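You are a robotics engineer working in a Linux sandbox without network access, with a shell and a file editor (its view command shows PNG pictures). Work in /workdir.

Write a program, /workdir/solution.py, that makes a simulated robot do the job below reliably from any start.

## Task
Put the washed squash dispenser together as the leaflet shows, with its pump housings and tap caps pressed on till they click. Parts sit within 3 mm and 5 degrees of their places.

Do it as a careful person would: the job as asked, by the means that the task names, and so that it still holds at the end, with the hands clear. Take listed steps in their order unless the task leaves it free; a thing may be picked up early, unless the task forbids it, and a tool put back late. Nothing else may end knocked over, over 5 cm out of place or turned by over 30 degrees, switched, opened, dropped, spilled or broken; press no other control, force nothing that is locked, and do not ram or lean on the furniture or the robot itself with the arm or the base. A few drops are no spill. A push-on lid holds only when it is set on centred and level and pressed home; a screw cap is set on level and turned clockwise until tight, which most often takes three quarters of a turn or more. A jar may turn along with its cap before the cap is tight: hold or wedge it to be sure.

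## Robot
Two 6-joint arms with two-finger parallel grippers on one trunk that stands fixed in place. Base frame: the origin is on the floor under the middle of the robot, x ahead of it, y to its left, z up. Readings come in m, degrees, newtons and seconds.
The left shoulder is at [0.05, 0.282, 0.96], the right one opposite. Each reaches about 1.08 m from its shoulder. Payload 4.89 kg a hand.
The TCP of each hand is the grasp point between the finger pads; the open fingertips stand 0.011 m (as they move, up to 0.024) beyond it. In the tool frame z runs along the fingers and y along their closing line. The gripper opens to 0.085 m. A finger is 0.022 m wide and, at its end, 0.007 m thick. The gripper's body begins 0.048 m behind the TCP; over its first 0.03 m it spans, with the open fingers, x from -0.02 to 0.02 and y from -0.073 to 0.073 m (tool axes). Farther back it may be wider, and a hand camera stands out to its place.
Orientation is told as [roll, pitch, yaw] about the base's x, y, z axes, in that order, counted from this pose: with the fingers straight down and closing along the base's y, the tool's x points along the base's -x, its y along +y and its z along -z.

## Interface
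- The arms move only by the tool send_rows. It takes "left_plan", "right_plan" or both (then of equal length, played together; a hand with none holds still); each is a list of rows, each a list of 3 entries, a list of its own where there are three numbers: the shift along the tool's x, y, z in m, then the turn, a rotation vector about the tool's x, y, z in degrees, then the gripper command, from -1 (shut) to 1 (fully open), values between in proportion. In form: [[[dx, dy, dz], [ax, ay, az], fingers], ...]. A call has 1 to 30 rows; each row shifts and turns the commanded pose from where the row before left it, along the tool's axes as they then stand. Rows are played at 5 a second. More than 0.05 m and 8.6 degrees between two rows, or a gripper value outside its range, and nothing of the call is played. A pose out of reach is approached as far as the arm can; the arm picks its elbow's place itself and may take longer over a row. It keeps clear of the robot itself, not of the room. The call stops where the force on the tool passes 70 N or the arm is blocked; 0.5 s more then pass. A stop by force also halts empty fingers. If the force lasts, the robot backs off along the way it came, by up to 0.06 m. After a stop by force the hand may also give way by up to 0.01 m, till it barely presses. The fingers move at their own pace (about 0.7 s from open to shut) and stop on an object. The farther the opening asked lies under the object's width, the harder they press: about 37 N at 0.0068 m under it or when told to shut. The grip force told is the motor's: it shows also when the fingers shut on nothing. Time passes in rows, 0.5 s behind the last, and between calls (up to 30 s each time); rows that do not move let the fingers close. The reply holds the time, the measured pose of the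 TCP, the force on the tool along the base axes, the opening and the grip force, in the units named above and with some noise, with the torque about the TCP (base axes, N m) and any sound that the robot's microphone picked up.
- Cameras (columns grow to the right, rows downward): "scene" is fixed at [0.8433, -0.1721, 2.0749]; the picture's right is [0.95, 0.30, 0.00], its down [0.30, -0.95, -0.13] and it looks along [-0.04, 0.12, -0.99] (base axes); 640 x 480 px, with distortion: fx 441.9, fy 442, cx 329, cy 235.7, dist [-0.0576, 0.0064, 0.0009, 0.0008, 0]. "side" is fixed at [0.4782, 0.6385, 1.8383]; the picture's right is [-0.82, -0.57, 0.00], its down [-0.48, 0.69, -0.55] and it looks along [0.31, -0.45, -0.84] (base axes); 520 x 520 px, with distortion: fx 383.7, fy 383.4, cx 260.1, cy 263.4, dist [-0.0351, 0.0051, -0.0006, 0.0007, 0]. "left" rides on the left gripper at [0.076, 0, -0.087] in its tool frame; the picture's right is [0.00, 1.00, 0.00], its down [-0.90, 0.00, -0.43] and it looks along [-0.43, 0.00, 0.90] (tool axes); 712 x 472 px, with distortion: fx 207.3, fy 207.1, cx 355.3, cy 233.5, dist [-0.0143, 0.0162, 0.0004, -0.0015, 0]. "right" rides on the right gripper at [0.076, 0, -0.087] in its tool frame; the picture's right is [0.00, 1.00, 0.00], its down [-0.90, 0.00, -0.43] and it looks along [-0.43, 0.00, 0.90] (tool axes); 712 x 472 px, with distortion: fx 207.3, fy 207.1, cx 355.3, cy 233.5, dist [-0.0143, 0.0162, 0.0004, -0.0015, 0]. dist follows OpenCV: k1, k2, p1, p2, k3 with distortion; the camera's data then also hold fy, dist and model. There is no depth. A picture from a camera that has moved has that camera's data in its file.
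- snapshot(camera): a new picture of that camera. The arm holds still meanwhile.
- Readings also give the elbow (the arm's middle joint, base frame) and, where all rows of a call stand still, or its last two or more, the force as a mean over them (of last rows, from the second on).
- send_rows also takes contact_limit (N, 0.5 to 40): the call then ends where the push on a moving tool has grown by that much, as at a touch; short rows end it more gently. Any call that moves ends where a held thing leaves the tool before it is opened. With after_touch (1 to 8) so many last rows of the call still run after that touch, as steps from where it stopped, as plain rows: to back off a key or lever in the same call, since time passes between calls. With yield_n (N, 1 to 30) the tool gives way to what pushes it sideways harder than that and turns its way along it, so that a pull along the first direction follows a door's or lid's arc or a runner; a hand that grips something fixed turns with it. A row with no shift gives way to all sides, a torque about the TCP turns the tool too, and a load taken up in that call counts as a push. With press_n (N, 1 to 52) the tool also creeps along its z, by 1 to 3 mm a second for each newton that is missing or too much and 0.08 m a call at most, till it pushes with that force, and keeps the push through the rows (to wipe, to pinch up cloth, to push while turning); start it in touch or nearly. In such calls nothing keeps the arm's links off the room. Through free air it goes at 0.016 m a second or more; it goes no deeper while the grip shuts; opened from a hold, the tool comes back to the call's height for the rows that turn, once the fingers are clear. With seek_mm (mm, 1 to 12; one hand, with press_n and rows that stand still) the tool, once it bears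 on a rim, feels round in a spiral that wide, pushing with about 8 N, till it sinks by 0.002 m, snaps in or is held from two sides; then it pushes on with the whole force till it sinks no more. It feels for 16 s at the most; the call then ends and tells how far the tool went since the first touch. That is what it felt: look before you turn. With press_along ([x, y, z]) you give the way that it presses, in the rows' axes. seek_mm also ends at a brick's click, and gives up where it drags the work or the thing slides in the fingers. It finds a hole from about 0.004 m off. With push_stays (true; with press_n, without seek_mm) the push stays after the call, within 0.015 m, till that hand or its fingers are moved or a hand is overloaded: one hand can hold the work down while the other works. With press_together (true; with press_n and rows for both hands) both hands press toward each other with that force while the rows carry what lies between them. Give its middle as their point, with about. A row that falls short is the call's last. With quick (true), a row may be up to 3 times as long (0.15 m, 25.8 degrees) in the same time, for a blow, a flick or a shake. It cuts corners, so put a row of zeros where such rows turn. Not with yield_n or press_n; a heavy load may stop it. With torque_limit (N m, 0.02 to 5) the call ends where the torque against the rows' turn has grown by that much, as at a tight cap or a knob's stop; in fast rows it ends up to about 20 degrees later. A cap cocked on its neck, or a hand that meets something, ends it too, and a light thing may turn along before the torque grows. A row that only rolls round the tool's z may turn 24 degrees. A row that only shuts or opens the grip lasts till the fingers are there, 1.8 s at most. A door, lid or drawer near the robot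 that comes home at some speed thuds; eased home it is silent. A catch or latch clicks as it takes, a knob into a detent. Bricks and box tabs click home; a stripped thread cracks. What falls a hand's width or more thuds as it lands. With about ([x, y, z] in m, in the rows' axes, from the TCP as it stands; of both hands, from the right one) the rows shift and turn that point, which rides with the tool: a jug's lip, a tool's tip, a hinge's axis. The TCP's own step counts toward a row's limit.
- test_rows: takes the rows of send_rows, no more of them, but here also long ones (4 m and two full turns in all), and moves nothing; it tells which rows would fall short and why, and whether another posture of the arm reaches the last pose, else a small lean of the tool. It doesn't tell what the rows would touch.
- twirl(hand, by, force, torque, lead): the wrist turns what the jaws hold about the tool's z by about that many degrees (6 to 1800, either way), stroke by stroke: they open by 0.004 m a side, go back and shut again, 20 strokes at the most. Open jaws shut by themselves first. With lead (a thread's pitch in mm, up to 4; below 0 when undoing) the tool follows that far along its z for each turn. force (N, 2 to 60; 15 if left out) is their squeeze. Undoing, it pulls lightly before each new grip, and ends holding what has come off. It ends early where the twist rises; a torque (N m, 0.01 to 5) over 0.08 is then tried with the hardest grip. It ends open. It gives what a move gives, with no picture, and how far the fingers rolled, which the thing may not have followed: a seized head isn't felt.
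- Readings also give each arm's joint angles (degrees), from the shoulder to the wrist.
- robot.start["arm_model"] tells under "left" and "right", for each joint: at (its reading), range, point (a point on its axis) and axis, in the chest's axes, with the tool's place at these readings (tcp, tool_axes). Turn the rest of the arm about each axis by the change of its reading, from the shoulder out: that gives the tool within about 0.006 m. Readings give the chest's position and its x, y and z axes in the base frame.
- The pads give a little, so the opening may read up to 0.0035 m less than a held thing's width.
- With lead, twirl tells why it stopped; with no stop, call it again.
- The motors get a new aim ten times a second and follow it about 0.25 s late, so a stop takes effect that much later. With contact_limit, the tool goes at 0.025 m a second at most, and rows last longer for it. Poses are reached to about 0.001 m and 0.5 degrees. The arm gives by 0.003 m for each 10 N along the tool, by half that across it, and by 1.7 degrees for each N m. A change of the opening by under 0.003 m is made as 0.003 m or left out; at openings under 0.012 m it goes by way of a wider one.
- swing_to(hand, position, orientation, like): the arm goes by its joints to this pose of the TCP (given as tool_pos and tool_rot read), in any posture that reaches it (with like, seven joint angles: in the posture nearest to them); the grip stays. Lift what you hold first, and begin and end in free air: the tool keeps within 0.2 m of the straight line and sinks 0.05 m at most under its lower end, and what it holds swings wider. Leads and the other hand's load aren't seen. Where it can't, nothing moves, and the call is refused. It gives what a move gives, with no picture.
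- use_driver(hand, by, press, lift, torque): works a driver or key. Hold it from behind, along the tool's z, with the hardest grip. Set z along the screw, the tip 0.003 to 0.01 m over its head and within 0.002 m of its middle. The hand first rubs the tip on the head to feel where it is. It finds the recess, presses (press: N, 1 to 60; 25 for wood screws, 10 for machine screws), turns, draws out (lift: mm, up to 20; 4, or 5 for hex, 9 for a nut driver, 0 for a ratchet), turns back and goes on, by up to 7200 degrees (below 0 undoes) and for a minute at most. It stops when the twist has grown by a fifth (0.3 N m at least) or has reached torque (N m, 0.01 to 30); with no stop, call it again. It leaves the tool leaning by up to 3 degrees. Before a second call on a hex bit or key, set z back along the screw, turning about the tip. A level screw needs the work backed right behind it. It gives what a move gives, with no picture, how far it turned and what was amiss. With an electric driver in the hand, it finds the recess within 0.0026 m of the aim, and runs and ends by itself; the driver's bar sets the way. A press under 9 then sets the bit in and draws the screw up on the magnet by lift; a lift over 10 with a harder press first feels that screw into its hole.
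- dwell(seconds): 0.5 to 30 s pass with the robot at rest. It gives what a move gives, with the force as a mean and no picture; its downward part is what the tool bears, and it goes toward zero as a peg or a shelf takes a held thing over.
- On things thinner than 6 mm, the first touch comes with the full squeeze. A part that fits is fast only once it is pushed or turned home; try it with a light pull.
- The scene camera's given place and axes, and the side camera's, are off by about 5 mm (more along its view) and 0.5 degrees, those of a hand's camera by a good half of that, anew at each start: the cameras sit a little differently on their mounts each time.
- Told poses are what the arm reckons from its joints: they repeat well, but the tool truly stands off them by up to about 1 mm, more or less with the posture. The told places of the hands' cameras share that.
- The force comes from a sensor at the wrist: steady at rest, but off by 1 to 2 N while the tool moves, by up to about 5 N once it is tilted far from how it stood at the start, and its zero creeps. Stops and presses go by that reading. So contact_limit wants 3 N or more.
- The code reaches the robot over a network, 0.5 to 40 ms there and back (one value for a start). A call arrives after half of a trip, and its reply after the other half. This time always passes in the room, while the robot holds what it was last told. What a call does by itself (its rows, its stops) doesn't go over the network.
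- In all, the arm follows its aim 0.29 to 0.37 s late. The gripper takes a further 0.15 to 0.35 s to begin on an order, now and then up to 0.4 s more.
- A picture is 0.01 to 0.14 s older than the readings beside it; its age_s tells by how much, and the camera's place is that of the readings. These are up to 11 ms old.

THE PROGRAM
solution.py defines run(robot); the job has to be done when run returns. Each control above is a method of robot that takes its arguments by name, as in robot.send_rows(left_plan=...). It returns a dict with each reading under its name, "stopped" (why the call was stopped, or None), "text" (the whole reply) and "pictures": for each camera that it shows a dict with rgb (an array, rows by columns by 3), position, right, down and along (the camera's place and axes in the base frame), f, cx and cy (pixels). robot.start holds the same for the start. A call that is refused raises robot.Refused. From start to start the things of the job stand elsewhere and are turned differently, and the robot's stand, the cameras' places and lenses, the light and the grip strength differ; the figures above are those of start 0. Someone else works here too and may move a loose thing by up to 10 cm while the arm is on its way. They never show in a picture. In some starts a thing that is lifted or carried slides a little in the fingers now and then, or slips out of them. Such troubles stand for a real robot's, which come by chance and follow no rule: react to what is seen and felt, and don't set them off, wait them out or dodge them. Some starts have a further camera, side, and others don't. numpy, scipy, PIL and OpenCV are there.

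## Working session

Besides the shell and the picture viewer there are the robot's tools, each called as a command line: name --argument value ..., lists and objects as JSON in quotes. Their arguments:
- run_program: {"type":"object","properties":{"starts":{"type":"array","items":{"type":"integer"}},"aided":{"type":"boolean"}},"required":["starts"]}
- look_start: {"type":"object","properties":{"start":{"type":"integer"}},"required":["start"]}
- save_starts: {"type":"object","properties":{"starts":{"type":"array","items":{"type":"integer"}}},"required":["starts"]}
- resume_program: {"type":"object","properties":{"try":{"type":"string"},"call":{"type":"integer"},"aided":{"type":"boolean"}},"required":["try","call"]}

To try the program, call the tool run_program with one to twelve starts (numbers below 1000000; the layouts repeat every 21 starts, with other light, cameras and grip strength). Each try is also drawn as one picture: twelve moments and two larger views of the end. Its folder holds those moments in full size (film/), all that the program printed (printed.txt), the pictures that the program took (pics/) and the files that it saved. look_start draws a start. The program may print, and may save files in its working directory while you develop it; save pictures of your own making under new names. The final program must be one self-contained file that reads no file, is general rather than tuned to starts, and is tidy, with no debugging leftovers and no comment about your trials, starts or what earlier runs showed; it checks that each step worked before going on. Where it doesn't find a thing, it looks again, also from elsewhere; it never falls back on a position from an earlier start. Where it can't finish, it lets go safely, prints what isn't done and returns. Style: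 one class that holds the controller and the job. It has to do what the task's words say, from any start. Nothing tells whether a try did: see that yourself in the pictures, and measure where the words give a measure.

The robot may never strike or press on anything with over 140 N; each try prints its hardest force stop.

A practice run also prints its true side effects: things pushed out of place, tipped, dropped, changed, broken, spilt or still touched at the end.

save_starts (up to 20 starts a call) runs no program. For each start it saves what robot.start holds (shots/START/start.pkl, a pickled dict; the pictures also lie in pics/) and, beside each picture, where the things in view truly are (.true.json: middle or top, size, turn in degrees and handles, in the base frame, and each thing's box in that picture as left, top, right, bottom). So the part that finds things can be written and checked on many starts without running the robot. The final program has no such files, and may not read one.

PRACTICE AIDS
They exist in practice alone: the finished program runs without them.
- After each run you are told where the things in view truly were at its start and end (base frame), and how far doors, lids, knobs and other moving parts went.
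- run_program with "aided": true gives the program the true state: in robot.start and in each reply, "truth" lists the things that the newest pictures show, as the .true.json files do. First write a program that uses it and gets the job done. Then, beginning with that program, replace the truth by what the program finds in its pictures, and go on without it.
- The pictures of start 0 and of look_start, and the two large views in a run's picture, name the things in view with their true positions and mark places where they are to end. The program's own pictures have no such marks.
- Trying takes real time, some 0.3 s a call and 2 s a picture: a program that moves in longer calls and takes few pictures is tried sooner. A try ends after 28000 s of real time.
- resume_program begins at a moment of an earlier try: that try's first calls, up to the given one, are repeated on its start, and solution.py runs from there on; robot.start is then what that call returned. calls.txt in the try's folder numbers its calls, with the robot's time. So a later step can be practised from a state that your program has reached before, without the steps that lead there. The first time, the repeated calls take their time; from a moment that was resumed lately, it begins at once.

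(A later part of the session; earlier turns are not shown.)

```bash
cd /workdir && cat src/c_parts.py src/d_cameras.py
```

```text
# ---------------------------------------------------------------- the parts
# The base's frame lies on the table between the hubs with x to the back; a bowl's lies in its hole.

ROUND = 0
LEANS = {40: 0.0, 32: 0.2, 48: 0.3, 24: 0.6, 55: 0.8, 14: 1.2, -15: 1.4, -24: 1.0, -32: 1.0, -40: 1.2}


def pinches(rest, point, heading, width, extra=0.0, room=16):
    """The grasps, in the part's frame, for a pinch at this point of a part that rests like this.
    extra: what they cost beyond their lean. room: how much wider than the part the fingers come."""
    point, width = np.array(point) * MM, width * MM
    return [Record(width=width, opening=min(OPEN, width + room * MM), cost=cost + extra, pivot=inverse(rest) @ upright(point, heading),
                   tool=inverse(rest) @ pinch(point, heading, lean, width)) for lean, cost in LEANS.items()]


def askew_cost(grasp, degrees):
    """The wider a part is, the less readily it turns between the fingers; and they need room to come askew."""
    return np.inf if degrees * MM > 1.15 * (grasp.opening - grasp.width) else degrees / 12 * (0.5 + (grasp.width / 0.02) ** 2)


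def stance(rest, grips, period, askew=(0,)):
    """A way in which a part rests. grips: point, heading and width of each pinch. period: the turn after which
    it looks the same. askew: by how much the fingers may be turned on it, as it turns between them."""
    grasps = [grasp for grip in grips for grasp in pinches(rest, *grip)]
    yaws = list(product(range(0, 360, period or 10), askew))
    return Record(rest=rest, grasps=grasps, turns=np.array([inverse(rest) @ upright(yaw=yaw + more) @ rest for yaw, more in yaws]),
                  turn_costs=np.array([[askew_cost(grasp, abs(more)) for _, more in yaws] for grasp in grasps]))


def resting(sort, axes):
    """The pose of a part that is turned like this, with its middle over the origin and its lowest point level with it."""
    return frame(-axes @ sort.middle - ((sort.skin - sort.middle) @ axes[2]).min() * UP, axes)


def tipped(sort, tilt):
    """The stance of a round part that is tipped so far: it is pinched across its axis or, on its side, also end to end."""
    rest, length = resting(sort, turn("y", tilt)), 2 * sort.middle[2] / MM
    holds = [((0, point[1], z), 0, width, abs(4 * z / length - 2)) for (point, _, width), z in product(sort.grips, sort.holds)]
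    if abs(tilt - 90) < 10:
        holds.append(((0, 0, length / 2), 90, length, 2))
    grips = []
    for point, heading, *more in holds:
        x, y, z = apply(rest, np.array(point) * MM) / MM
        grips += [((x, y, max(1.8, z - 6)), heading + back, *more) for back in (0, 180)]
    if tilt == 180:
        return stance(rest, grips, ROUND)
    return stance(rest, grips, 180 if sort.reversible and tilt == 90 else 360, (0, -18, 18) if 35 < tilt < 145 else (0, -18, 18, -36, 36))


def stance_at(sort, pose):
    """The stance of a part at this pose, and the pose turned about the part's axis to agree with it."""
    if sort.period:
        return sort.standing, pose
    middle, axis = apply(pose, sort.middle), pose[:3, 2] * (-1 if sort.reversible and pose[2, 2] < 0 else 1)
    tilt = np.degrees(np.arccos(np.clip(axis[2], -1, 1)))
    axes = turn("yz", [tilt, np.degrees(np.arctan2(axis[1], axis[0]))])
    shape = sort.standing if tilt < 15 else tipped(sort, 180 if tilt > 165 else 90 if abs(tilt - 90) < 4 else tilt)
    return shape, frame(middle - axes @ sort.middle, axes)


def middle_of(part):
    return apply(part.pose, part.kind.middle)


def stands(part):
    """Whether a part stands level on the table."""
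    return not part.seat and tilt_of(part.pose) < 1 and part.pose[2, 3] < TABLE + part.kind.foot + 0.003


def kind(name, solids, edges=None, period=ROUND, grips=(), parent="base", seats=(), rim=0, askew=(0,), **more):
    """A sort of part and how it is fitted; lengths are given in mm.

    period, grips, askew: its stance when it stands. foot: its height over the table then.
    outline: its edges from any side. tilts: how far it may be tipped after a fall. holds: the heights on it
    at which it is then pinched. reversible: its ends are alike. halfway: the tilt and height at which it is
    let go where one grasp can't stand it up.
    seats: its places in the parent's frame. rim: how far over the seat it first meets it when off centre.
    play: its room to the sides there. above: how high over the seat it arrives. aside: how far it is held
    aside to see the seat. guide: the parent's edges that show the seat. force: the hardest push that it gets.
    slant: the sideways share of that push. probe: the push that tells a tight fit from the rim.
    clicks: it is home when it snaps. shoulders: the gap and height at which two fingertips can push it down.
    sink: how far they push it beyond the place where it is let go. plain: its outline shows wherever it is held."""
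    more = {"play": 0.5, "above": 35, "aside": 30, "guide": None, "force": 6, "slant": 0.0, "probe": 3, "clicks": False,
            "shoulders": None, "sink": 0, "foot": 0, "held_edges": edges, "seated_edges": edges, "outline": edges,
            "tilts": (0,), "holds": (), "reversible": False, "halfway": (90, 3), "heavy": False, "plain": False, **more}
    more.update({key: more[key] * MM for key in ("play", "above", "aside", "sink", "foot")})
    points, standing = np.vstack([skin(solid) for solid in solids]), stance(frame(), grips, period, askew)
    middle = np.r_[solids[0].centre[:2], points[:, 2].max() / 2]
    return Record(name=name, solids=solids, edges=edges, period=period, parent=parent, standing=standing, grasps=standing.grasps,
                  seats=[frame(np.array(seat) * MM) for seat in seats], rim=rim * MM, turns=standing.turns[::len(askew)],
                  skin=points, size=np.hypot(*points[:, :2].T).max(), grips=grips,
                  middle=middle, bulk=np.linalg.norm(points - middle, axis=1).max(), **more)


def on_hubs(z):
    return [(0, y, z) for y in HUBS]


BASE = kind("base", [box("", 76, 130, 0, 135, (-21, 0)), box("dark", 113, 130, 0, 12, (-58, 0)), box("", 32, 109, 0, 19, (-132, 0), wall=3)]
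            + [box("", 65, 4.5, 135, 142, (-20, y)) for y in (125, 0, -125)]
            + [rod("pale", 22, 135, 165, (0, y)) for y in HUBS], base_edges, 360)
RACK = kind("rack", [box("blue", 20, 50, 0, 3)] + [rod("", 10, 0, 20, (0, y)) for y in (25, -25)], period=180)
PAN = kind("drip pan", [box("dark", 28, 105, 0, 22)], pan_edges, 180,
           [((0, y, 11), 0, 3) for y in (103.5, -103.5)], seats=[(-132, 0, 12)], rim=7, play=0.9, force=5,
           outline=pan_hollow_edges, tilts=(0, 10, 20))
GRID = kind("drip grid", [box("pale", 23.5, 100.5, 0, 17), box("", 11, 7, 17, 31)], grid_edges, 180,
            [((0, 0, 20), 0, 14)], seats=[(-132, 0, 16)], rim=18, play=0.9, above=45, plain=True,
            outline=grid_top_edges, tilts=(0, 20))
SEAL = kind("bowl seal", [rod("red", 29, 0, 10, wall=6)], seal_edges,
            grips=[((0, y, 5), 0, 6) for y in (25.5, -25.5)], seats=on_hubs(160), rim=5,
            seated_edges=seated_seal_edges, force=7, probe=7, shoulders=(47, 10), sink=25,
            tilts=(0, 20, 40, 60, 80), holds=(5,), reversible=True)
BUSH = kind("pump bush", [rod("pale", 6, 0, 14)], bush_edges, grips=[((0, 0, 4), 0, 12)],
            seats=on_hubs(165), rim=15, held_edges=shaded_bush_edges, seated_edges=seated_bush_edges, force=30, probe=12,
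            outline=drums((6, 0, 14, "white"), mouths=[(3.2, 0), (3.2, 14)]), tilts=(0, 45, 90), holds=(10, 12), reversible=True)
IMPELLER = kind("impeller", [rod("dark", 18, 0, 12)], impeller_edges, grips=[((0, 0, 3), 0, 36)],
                seats=on_hubs(165), rim=14, force=35, probe=17, shoulders=(18, 7),
                outline=drums((17.9, 0, 7, "any"), mouths=[(6.3, 0), (6.3, 12)]),
                tilts=(0, 25, 50, 75, 105, 130, 155, 180), holds=(4,), halfway=(50, 11))
HOUSING = kind("pump housing", [rod("blue", 25.7, 0, 28), rod("", 10.3, 28, 41)], housing_edges,
               grips=[((0, 0, 8), 0, 51.5)], seats=on_hubs(160), rim=5, above=40, force=55, probe=20,
               clicks=True, shoulders=(25, 28), tilts=(0, 25, 55, 90, 115, 140, 180), holds=(16,),
               outline=drums((25.3, 0.3, 27.3, "blue"), (10.2, 27.3, 41, "blue"), mouths=[(6.3, 40)]))
TUBE = kind("spray tube", [rod("pale", 6, 0, 64)], tube_edges, grips=[((0, 0, 25), 0, 12)], parent="pump housing",
            seats=[(0, 0, 26.5)], rim=14, play=0.4, guide=housing_edges, foot=5, force=30, probe=12,
            outline=drums((6, 0, 64, "white"), mouths=[(3.8, 0), (3.8, 64)]), tilts=(0, 30, 60, 78, 90), holds=(36, 47, 58), reversible=True)
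BOWL = kind("dispenser bowl", [box("", 70, 57, 0, 135, BOWL_MIDDLE), rod("", 12.4, 0, 44, TAP), box("", 14, 7, 0, 18, (-104, 0))],
            bowl_edges, 360,
            [((-21, y, 115), heading, 3) for y in (55.5, -55.5) for heading in (0, 180)]
            + [((x, 0, 115), heading, 3) for x in (47.5, -89.5) for heading in (90, -90)],
            seats=on_hubs(135), rim=10, play=0.8, above=146, heavy=True, plain=True)
PISTON = kind("tap piston", [rod("red", 7, 0, 22), rod("pale", 6, 22, 45)], piston_edges, grips=[((0, 0, 36), 0, 12)],
              parent="dispenser bowl", seats=[(*TAP, 12)], rim=32, above=50, guide=tap_edges,
              outline=drums((6.8, 0, 22, "red"), (6, 22, 45, "white")), tilts=(0, 55, 75, 90, 110, 130, 180), holds=(35.5,))
CAP = kind("tap cap", [rod("dark", 17, 0, 24.5), rod("red", 10, 24.5, 31)], cap_edges, grips=[((0, 0, 5), 0, 34)],
           parent="dispenser bowl", seats=[(*TAP, 38)], rim=6, guide=filled_tap_edges, force=50, slant=0.8, clicks=True,
           outline=drums((16.8, 0, 24, "dark"), (9.7, 24, 30, "red")), tilts=(0, 25, 55, 90, 130, 180), holds=(16,))
LID = kind("bowl lid", [box("dark", 72, 59, 0, 10), box("", 30, 7, 10, 29)], lid_edges, 180,
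           [((0, 0, 15), 90, 60), ((0, 0, 15), 0, 14), *(((x, 0, 15), 0, 14, 1.5, 60) for x in (-15, 0, 15))],
           parent="dispenser bowl", seats=[(*BOWL_MIDDLE, 127.3)], askew=(0, -20, 20, -38, 38),
           rim=7.7, play=0.7, aside=90, guide=rim_edges, force=10, plain=True, tilts=(0, 15))

LEAFLET_ORDER = (PAN, GRID, SEAL, SEAL, BUSH, BUSH, IMPELLER, IMPELLER, HOUSING, HOUSING, TUBE, TUBE,
                 BOWL, BOWL, PISTON, PISTON, CAP, CAP, LID, LID)
SEARCH_ORDER = (BOWL, LID, PAN, GRID, HOUSING, TUBE, RACK, SEAL, CAP, IMPELLER, PISTON, BUSH)

# What the arms keep out of: in the base's frame the leaflet, the table, the wall, its shelf and the pins ...
LEAFLET = kind("leaflet", [box("", 200, 320, 0, 110, (380, 440)), box("", 170, 320, 0, 320, (410, 440))])
ROOM = ([box("", 450, 700, -300, 0, (120, 0)), box("", 1500, 100, -700, 2000, (0, -950)), box("", 400, 200, -700, 480, (-975, -785))]
        + [rod("", 3, 165, 180, (0, y)) for y in HUBS] + LEAFLET.solids)
# ... and in the robot's frame its trunk and the arm that rests.
TRUNK = box("", 160, 160, 0, 1700)
RESTING_ARM = {hand: box("", 330, 140, 950, 1500, (180, -350 * SIDE[hand])) for hand in SIDE}


# ---------------------------------------------------------------- cameras

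# Each channel is a mix of red, green and blue in which a part stands out from what lies round it.
CHANNELS = {"dark": (-0.5, -0.5, 0), "light": (0.33, 0.33, 0.33), "any": (0.33, 0.33, 0.33),
            "white": (0, 0, 1), "red": (1, -1.3, 0), "blue": (-0.55, 0, 1), "steel": (-1.1, 0, 1.6)}


def make_view(picture, pose):
    rgb = np.asarray(picture["rgb"])
    return Record(rgb=rgb, pose=pose, focal=np.array([picture["f"], picture.get("fy", picture["f"])]),
                  centre=np.array([picture["cx"], picture["cy"]]), dist=np.array(picture.get("dist", [0.0] * 5)),
                  free=np.ones(rgb.shape[:2], np.uint8), channels={})


def project(view, points):
    local = (points - view.pose[:3, 3]) @ view.pose[:3, :3]
    depth = np.maximum(local[..., 2], 1e-3)
    x, y = local[..., 0] / depth, local[..., 1] / depth
    r2 = np.minimum(x * x + y * y, 5.0)
    k1, k2, p1, p2, k3 = view.dist
    gain = 1 + r2 * (k1 + r2 * (k2 + r2 * k3))
    bent = np.stack([x * gain + 2 * p1 * x * y + p2 * (r2 + 2 * x * x),
                     y * gain + p1 * (r2 + 2 * y * y) + 2 * p2 * x * y], -1)
    return np.clip(bent * view.focal + view.centre, -5000, 5000)


def sample(image, pixels, mode=cv2.INTER_LINEAR):
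    grid = pixels.astype(np.float32).reshape(-1, pixels.shape[-2], 2)
    values = cv2.remap(image, grid, None, mode, borderMode=cv2.BORDER_CONSTANT, borderValue=0)
    return values.reshape(pixels.shape[:-1] + image.shape[2:])


def cover(view, points, margin=3):
    """Mark the convex hull of these points as hiding what lies behind it."""
    hull = cv2.convexHull(project(view, points).astype(np.int32))
    cv2.fillConvexPoly(view.free, hull, 0)
    cv2.polylines(view.free, [hull], True, 0, 2 * margin + 1)


def hide(things, views):
    for thing, view in product(things, views):
        for solid in thing.kind.solids:
            cover(view, apply(thing.pose, skin(solid, 1)), 1)


def without(things, views):
    """Copies of the views in which these things are hidden."""
    views = [Record(**{**vars(view), "free": view.free.copy(), "channels": {}}) for view in views]
    hide(things, views)
    return views


def channel(view, name):
    if name not in view.channels:
        mix = view.rgb.astype(np.float32) @ np.array(CHANNELS[name], np.float32)
        view.channels[name] = cv2.GaussianBlur(mix, (0, 0), 0.6)
    return view.channels[name]


def outline_in(view, edges, pose):
    """Each edge of a part at this pose: its points, their pixels, the outward normals there and its channel."""
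    for points, tangents, outs, colour in edges(apply(inverse(pose), view.pose[:3, 3]) / MM):
        if len(points):
            pixels, ahead, outside = (project(view, apply(pose, (points + 0.1 * step) * MM)) for step in (0, tangents, outs))
            normal = (ahead - pixels)[:, ::-1] * [-1, 1]
            normal *= np.where((normal * (outside - pixels)).sum(1) < 0, -1, 1)[:, None]
            yield points * MM, pixels, normal / (np.linalg.norm(normal, axis=1, keepdims=True) + 1e-12), colour


def match_edges(view, edges, pose, reach):
    """For each visible outline point the nearest strong edge along its normal in the picture."""
    steps = np.arange(-reach - 1, reach + 1.01, 0.25)
    found = []
    for points, pixels, normal, colour in outline_in(view, edges, pose):
        seen = sample(view.free, pixels, cv2.INTER_NEAREST) > 0
        if not seen.any():
            continue
        points, pixels, normal = points[seen], pixels[seen], normal[seen]
        along = normal[:, ::-1] * [-1, 1]
        line = pixels[:, None] + steps[:, None] * normal[:, None]
        profile = sum(sample(channel(view, colour), line + k * along[:, None], cv2.INTER_CUBIC) for k in (-1, 0, 1)) / 3
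        drop = profile[:, :-4] - profile[:, 4:]
        if colour == "any":
            drop = np.abs(drop)
        before, here, after = drop[:, :-2], drop[:, 1:-1], drop[:, 2:]
        merit = here * ((here >= before) & (here > after)) * np.exp(-0.5 * (steps[3:-3] / reach) ** 2)
        best = np.arange(len(merit)), merit.argmax(1)
        offset = steps[3:-3][best[1]] + 0.125 * (before - after)[best] / np.minimum((before - 2 * here + after)[best], -1e-6)
        strength = np.where(merit[best] > 0, here[best], 0)
        found.append(np.c_[points, pixels + np.clip(offset, -reach - 1, reach + 1)[:, None] * normal, normal, strength])
    return np.vstack(found) if found else np.zeros((0, 8))


def fit(edges, views, guess, spread, reaches=(5, 3, 2, 1.5), pivot=frame()):
    """Move a part from the guess till its outline lies on the edges in the views.

    spread: how far the guess may be off along (mm) and about (degrees) the axes of the pivot, a frame
    on the part. reaches: how far edges are sought in each round (pixels)."""
    def moved(x):
        return guess @ pivot @ frame(x[:3] * MM, spin(x[3:])) @ inverse(pivot)

    def misses(x):
        pose = moved(x)
        return np.concatenate([((project(view, apply(pose, m[:, :3])) - m[:, 3:5]) * m[:, 5:7]).sum(1)
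                               for view, m in zip(views, matches)])

    x, stiffness = np.zeros(6), 1 / np.maximum(spread, 1e-3) ** 2
    for reach in reaches:
        matches = [match_edges(view, edges, moved(x), reach) for view in views]
        if sum(map(len, matches)) < 8:
            return Record(pose=guess, score=0.0, count=0)
        strength = np.concatenate([m[:, 7] for m in matches])
        trust = np.clip((strength - 2) / 10, 0, 1)
        miss = misses(x)
        slope = np.stack([(misses(x + 1e-3 * step) - miss) / 1e-3 for step in np.eye(6)], 1)
        change = np.zeros(6)
        for width in np.geomspace(reach, max(0.35, reach / 6), 6):
            weight = trust / (1 + ((miss + slope @ change) / width) ** 2) / max(1.0, reach / 2) ** 2
            normal = slope.T @ (slope * weight[:, None]) + np.diag(stiffness)
            change = -np.linalg.solve(normal, slope.T @ (weight * miss) + stiffness * x)
        x = x + change
    good = (np.abs(misses(x)) < 0.8) & (strength > 4)
    return Record(pose=moved(x), score=good.mean(), count=int(good.sum()))
```

```bash
cd /workdir && cat src/e_finder.py
```

```text
def camera_mount(picture):
    """Where a hand's camera truly sits, from how it sees the open fingers."""
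    seen = fit(gripper_edges, [make_view(picture, CAMERA_MOUNT)], np.eye(4), [3, 3, 3, 0.3, 0.3, 0.3], (20, 14, 8, 4, 2, 1.5))
    return inverse(seen.pose) @ CAMERA_MOUNT


# ---------------------------------------------------------------- finding parts on the table

COLOURS = ("red", "blue", "dark", "pale")


def plane(area, cell, z=0.0, border=0):
    """A grid of points at the height z over an area and so many cells beyond it."""
    counts = [int(half / cell) + border for half in area.half]
    x, y = np.meshgrid(*(cell * np.arange(-count, count + 1) for count in counts), indexing="ij")
    return apply(area.pose, np.stack([x, y, np.full_like(x, z)], -1).reshape(-1, 3)).reshape(*x.shape, 3)


def tell_colours(view, table):
    """Note for each pixel how far it is red, blue, dark or pale beside the wood of the table."""
    levels = np.log(cv2.GaussianBlur(view.rgb.astype(np.float32), (0, 0), 0.6) + 12)
    pixels = project(view, plane(table, 0.01))
    wood = sample(levels, pixels)[sample(view.free, pixels, cv2.INTER_NEAREST) > 0]
    wood = wood if len(wood) > 20 else levels.reshape(-1, 3)
    warmth = wood[:, 0] - wood[:, 2]
    r, g, b = np.moveaxis(levels - np.median(wood[warmth >= np.median(warmth)], 0), -1, 0)
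    red = np.clip((r - g - 0.1) / 0.35, 0, 1)
    blue = np.clip((b - r - 0.55) / 0.4, 0, 1)
    grey = np.clip((b - r - 0.1) / 0.17, 0, 1) * (1 - blue)
    dim, black = (np.clip((-(r + g + b) / 3 - start) / 0.35, 0, 1) for start in (0.15, 0.5))
    dark = np.maximum(dim * grey, black * (1 - red) * (1 - blue))
    view.colours = np.stack([red, blue, dark, grey * (1 - black)], -1).astype(np.float32)


def colours_at(views, points):
    """For a grid of points: how far the views agree on each colour, and how far one of them rules it out."""
    total, weights, absent = 0, 1e-6, 0
    for view in views:
        pixels = project(view, points)
        seen, colours = sample(view.free, pixels, cv2.INTER_NEAREST)[..., None], sample(view.colours, pixels)
        weight = seen / ((points - view.pose[:3, 3]) ** 2).sum(-1, keepdims=True)
        total, weights = total + weight * colours, weights + weight
        absent = np.maximum(absent, seen * (1 - colours))
    return Record(present=np.float32(total / weights), absent=np.float32(np.where(weights > 1e-3, absent, 0.6)))


def candidates(sort, views, area, count, rest):
    """Likely poses in the area, with their scores: there each of the part's solids is filled with
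    its colour, and that colour ends round it. rest: how the part lies on the table."""
    corners = apply(rest, sort.skin)
    size = np.hypot(corners[:, 0], corners[:, 1]).max()
    cell = 0.002 if size < 0.04 else 0.004
    period = 360 if lies(rest) else sort.period
    yaws = np.arange(0, max(period, 1), np.degrees(2.5 * cell / size))
    heights = corners[:, 2].min() + np.ptp(corners[:, 2]) * np.array([0.07, 0.54, 0.9])
    border = int(size / cell) + 6
    layers = [colours_at(views, plane(area, cell, z, border)) for z in heights]
    near = np.stack([plane(Record(pose=np.eye(4), half=(0, 0)), cell, z, border) for z in heights])

    def share(images, masks):
        return sum(cv2.filter2D(image, -1, mask / masks.sum())[border:-border, border:-border]
                   for image, mask in zip(images, masks) if mask.any())

    def match(solid, points):
        colour, depth = COLOURS.index(solid.colour), distance(solid, points) / cell
        inside = np.clip(0.5 - depth, 0, 1)
        round_it = (np.abs(depth - 2.8) < 1.3) * (inside.max((1, 2), keepdims=True) > 0.5)
        hiding = {other.colour for other in sort.solids if other.colour and other.centre[2] >= solid.centre[2]}
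        shown = {name: share([layer.present[..., COLOURS.index(name)] for layer in layers], inside) for name in hiding}
        in_sight = np.maximum(1 + shown[solid.colour] - sum(shown.values()), 0.25)
        return shown[solid.colour] / in_sight * share([layer.absent[..., colour] for layer in layers], 1.0 * round_it) ** 2

    places = plane(area, cell)
    for sector in np.array_split(yaws, max(1, period // 60)):
        scores = [np.min([match(solid, apply(inverse(upright(yaw=yaw) @ rest), near))
                          for solid in sort.solids if solid.colour], 0) for yaw in sector]
        best, which = np.max(scores, 0), np.argmax(scores, 0)
        for _ in range(count):
            at = np.unravel_index(best.argmax(), best.shape)
            yield Record(score=best[at], pose=upright(places[at], yaw_of(area.pose) + sector[which[at]]) @ rest)
            best[np.linalg.norm(places - places[at], axis=-1) < max(size, 0.015)] = -1


def ring_votes(views, points, cell, inner, outer):
    """For a grid of points: how well the views show a pale ring with these radii round each."""
    spokes = plane(Record(pose=frame(), half=(outer, outer)), cell, border=2)[..., :2]
    radii = np.linalg.norm(spokes, axis=-1, keepdims=True) + 1e-9
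    rise, fall = (np.exp(-((radii - radius) / cell) ** 2) for radius in (inner, outer))
    template = spokes / radii * (rise / rise.sum() - fall / fall.sum())
    votes, weights = 0, 3
    for view in views:
        pixels = project(view, points)
        weight = cv2.erode(sample(view.free, pixels, cv2.INTER_NEAREST), None) / ((points - view.pose[:3, 3]) ** 2).sum(-1)
        slopes = np.array(np.gradient(sample(channel(view, "white"), pixels)))
        votes, weights = votes + weight * slopes / np.sqrt((slopes**2).sum(0) + 9), weights + weight
    return np.float32(sum(cv2.filter2D(votes[axis] / weights, -1, template[..., axis]) for axis in (0, 1)))


def bowl_candidates(views, area, count, cell=0.002, border=70):
    """Likely poses of the clear bowls, by the collar round their hole and the mouth of their tap."""
    collars = ring_votes(views, plane(area, cell, 0.0097), cell, 0.0296, 0.035)
    taps = ring_votes(views, plane(area, cell, 0.044, border), cell, 0.0075, 0.0123)
    places, yaws = plane(area, cell), np.radians(np.arange(360))
    for _ in range(count):
        at = np.unravel_index(collars.argmax(), collars.shape)
        circle = np.add(at, border) + TAP[0] * MM / cell * np.c_[np.cos(yaws), np.sin(yaws)]
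        tap = sample(taps, circle[:, ::-1])
        yield Record(score=collars[at] * tap.max() / 2, pose=upright(places[at], yaw_of(area.pose) + tap.argmax()))
        collars[np.linalg.norm(places - places[at], axis=-1) < 0.06] = -1


def fit_resting(sort, views, guess, slack, **options):
    """Fit a part that rests squarely on the table. slack: how far it may be from the guess (mm, degrees)."""
    yaw = slack if sort.period else np.degrees(slack * MM / sort.bulk) if lies(guess) else 0.01
    return fit(sort.outline if lies(guess) else sort.edges, views, guess, [slack, slack, 0.5, 0.01, 0.01, yaw],
               pivot=inverse(guess) @ frame(apply(guess, sort.middle)), **options)


def fit_stray(sort, views, guess):
    """Fit a part that may rest in any way."""
    tilt = np.degrees(4 * MM / sort.bulk) + 4
    found = fit(sort.outline, views, guess, [4, 4, 4, tilt, tilt, 4 if sort.period else 0.01], (4, 3, 2, 2, 1.5), frame(sort.middle))
    found.pose = shifted(found.pose, max(0, TABLE - apply(found.pose, sort.skin)[:, 2].min()) * UP)
    return found


def find(sort, views, area, count=1, fallen_too=False):
    """The best poses of a sort of part on the table, by its colours and its outline together."""
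    searches = [bowl_candidates(views, area, count + 2) if sort is BOWL else candidates(sort, views, area, count + 2, frame(sort.foot * UP))]
    if fallen_too and 90 in sort.tilts and not sort.period:
        searches.append(candidates(sort, views, area, count + 2, resting(sort, turn("y", 90))))
    found = [each for search in searches for each in sorted(search, key=lambda each: -each.score)[:count + 8]]
    for each in found if sort.edges else ():
        outline = fit_resting(sort, views, each.pose, 4)
        each.pose, each.score = outline.pose, each.score * outline.score
    return best_of(sort, found)[:count]


def best_of(sort, found):
    """The finds, the best first, without those that overlap a better one."""
    chosen = []
    for each in sorted(found, key=lambda each: -each.score):
        if not any(overlap(sort, each.pose, other.pose) for other in chosen):
            chosen.append(each)
    return chosen


def overlap(sort, first, second):
    body = sort.solids[0]
    axis = np.linspace(body.centre * [1, 1, 0], body.centre * [1, 1, 0] + sort.skin[:, 2].max() * UP, 7)
    gaps = apply(first, axis)[:, None, :2] - apply(second, axis)[:, :2]
    return np.linalg.norm(gaps, axis=-1).min() < 1.9 * (body.half[:2].min() + body.radius)


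# ---------------------------------------------------------------- finding a part that has fallen


def heights(things, points):
    """How high over the table the things reach at each of these points."""
    tops = np.zeros(points.shape[:-1])
    for thing in things:
        local = apply(inverse(thing.pose), points)
        for solid in thing.kind.solids if not lies(thing.pose) else ():
            local[..., 2] = solid.centre[2]
            tops = np.maximum(tops, (distance(solid, local) < 0) * (thing.pose[2, 3] + solid.centre[2] + solid.half[2] - TABLE))
    return tops


def in_sight(view, base, points):
    """Whether the view shows these points, past the gripper and the base."""
    rays = np.linspace(points, view.pose[:3, 3], 16)
    clear = distance(BASE.solids[0], apply(inverse(base.pose), rays)).min(0) > -0.004
    return clear & (sample(view.free, project(view, points), cv2.INTER_NEAREST) > 0)


def slopes(view, colour, blur):
    """For each pixel the way in which a channel falls, at about full length wherever there is an edge."""
    if (colour, blur) not in view.channels:
        fall = -np.stack(np.gradient(cv2.GaussianBlur(channel(view, colour), (0, 0), blur))[::-1], -1)
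        view.channels[colour, blur] = fall * view.free[..., None] / np.hypot(np.linalg.norm(fall, axis=-1, keepdims=True), 2.5 / blur)
    return view.channels[colour, blur]


def edge_votes(sort, view, pose, shifts, blur):
    """How well the view shows the outline of a part at the pose when that is shifted by each of these."""
    votes = []
    for points, _, normal, colour in outline_in(view, sort.outline, pose):
        fall = sample(slopes(view, colour, blur), project(view, apply(pose, points[::2]) + shifts[:, None]))
        outward = (fall * normal[::2]).sum(-1)
        votes.append(2 * outward**2 - (fall**2).sum(-1) if colour == "any" else outward)
    return np.hstack(votes).mean(1)


def attitudes(sort, step):
    """The ways in which a part may be turned after a fall, so many degrees apart about the vertical."""
    for tilt in sort.tilts:
        for side in range(0, 360, 90) if sort.period and tilt else (0,):
            period = sort.period or (1 if tilt in (0, 180) else 180 if tilt == 90 and sort.reversible else 360)
            for yaw in np.arange(0, period, step):
                yield turn("zyz", [side, tilt, yaw])


def stray_candidates(sort, views, things, area, cell):
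    """For each way in which a part may be turned, its likeliest pose in a small area, let down on what is there."""
    border = int(sort.bulk / cell) + 2
    ground, places = heights(things, plane(area, cell, border=border)), plane(area, cell)
    middles = (places + (ground[border:-border, border:-border, None] + sort.middle[2]) * UP).reshape(-1, 3)
    centre = middles.mean(0)
    sights = [(view, in_sight(view, things[0], middles), np.linalg.norm(view.pose[:3, 3] - centre)) for view in views]
    sights = sorted(sights, key=lambda sight: -sight[1].mean() / sight[2])[:5]
    for axes in attitudes(sort, np.degrees(2.2 * cell / sort.bulk)):
        rest = resting(sort, axes)
        points = apply(rest, sort.skin)
        cells = np.round(points[:, :2] / cell).astype(int) + border
        lift = np.max([ground[i:i + len(places), j:j + len(places)] - z for (i, j), z in zip(cells, points[:, 2])], 0)
        pose, shifts = frame(centre, area.pose[:3, :3]) @ rest, (places + lift[..., None] * UP).reshape(-1, 3) - centre
        votes = sum(seen * edge_votes(sort, view, pose, shifts, round(0.6 * cell * view.focal[0] / far + 0.3, 1)) for view, seen, far in sights)
        votes = votes / (sum(seen for _, seen, _ in sights) + 1)
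        yield Record(score=votes.max(), pose=shifted(pose, shifts[votes.argmax()]))


def vanes_agree(views, pose):
    """Whether close views of an impeller at this pose show eight vanes on its upper face, or none on the lower one."""
    angles, verdicts = np.linspace(0, 2 * np.pi, 96, endpoint=False), []
    for view in views:
        eye = apply(inverse(pose), view.pose[:3, 3])
        rings = [np.c_[radius * np.cos(angles), radius * np.sin(angles), np.full(96, 11.5 * (eye[2] > 0))] for radius in (10.5, 12.5, 14.5)]
        pixels = project(view, apply(pose, np.array(rings) * MM))
        if np.linalg.norm(eye) < min(0.33, abs(eye[2]) / 0.8) and sample(view.free, pixels, cv2.INTER_NEAREST).all():
            waves = np.abs(np.fft.rfft(np.log(sample(channel(view, "light"), pixels, cv2.INTER_CUBIC).mean(0) + 5))) / 48
            eightfold, other = np.hypot(waves[8], waves[16]), waves[[5, 6, 10, 11, 12, 13, 14, 19, 20]].mean()
            verdicts.append(eightfold > max(0.012, 1.8 * other) if eye[2] > 0 else eightfold + other < 0.024)
    return 2 * sum(verdicts) >= len(verdicts)


def rated(sort, views, found):
    """A fit with its score lowered where the edges are faint or point the wrong way, or an impeller's face disagrees."""
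    votes = np.mean([edge_votes(sort, view, found.pose, np.zeros((1, 3)), 0.7) for view in views] or [0])
    return Record(pose=found.pose, score=found.score * votes * (sort is not IMPELLER or vanes_agree(views, found.pose)))


def nudged(sort, pose):
    """Poses round this one, from which a fit may find other edges."""
    moves = [frame(np.eye(3)[axis] * size * MM) for axis in range(3) for size in (-13, -6, 6, 13)]
    moves += [frame(rotation=turn(axis, size)) for axis in "xy" for size in (-12, 12)]
    return pose @ frame(sort.middle) @ moves @ frame(-sort.middle)


def find_stray(sort, views, things, guess, tiles=0):
    """The best poses of a part that rests in any way on the table or on the things, of which the base is the first.
    It is sought at the guess and so many tiles round it."""
    def fitted(pose):
        showing = [view for view in views if in_sight(view, things[0], apply(pose, [sort.middle]))]
        return rated(sort, showing, fit_stray(sort, showing, pose))

    half, cell, found = 0.035 + sort.bulk / 4, np.clip(sort.bulk / 7, 0.002, 0.01 if tiles else 0.004), []
    for shift in product(range(-tiles, tiles + 1), repeat=2) if views else ():
        middle = apply(guess, sort.middle) + things[0].pose[:3, :2] @ shift * 2 * half
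        area = Record(pose=frame([*middle[:2], TABLE], things[0].pose[:3, :3]), half=(half, half))
        found += sorted(stray_candidates(sort, views, things, area, cell), key=lambda each: -each.score)[:12 if tiles else 30]
    fits = best_of(sort, [fitted(pose) for pose in [guess] + [each.pose for each in sorted(found, key=lambda each: -each.score)[:50]]])
    for _ in range(2):
        fits = best_of(sort, fits + [fitted(pose) for each in fits[:2] for pose in nudged(sort, each.pose)])
    return fits


def squared(sort, views, found):
    """The find made to rest squarely on the table where the views bear that out about as well."""
    pose = stance_at(sort, found.pose)[1]
    tilt = 0 if sort.period else 90 * round(tilt_of(pose) / 90)
    place = [*apply(pose, sort.middle)[:2], TABLE + np.clip(pose[2, 3] - TABLE, 0, sort.foot * (tilt == 0))]
    square = upright(place, np.degrees(np.arctan2(-pose[0, 1], pose[1, 1]))) @ resting(sort, turn("y", tilt))
    near = np.abs(apply(square, sort.skin) - apply(pose, sort.skin))[:, 2].max() < 0.0035
    square = rated(sort, views, fit_resting(sort, views, square, 3))
    return Record(pose=square.pose, score=max(square.score, found.score)) if near or square.score > 0.9 * found.score else found
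```

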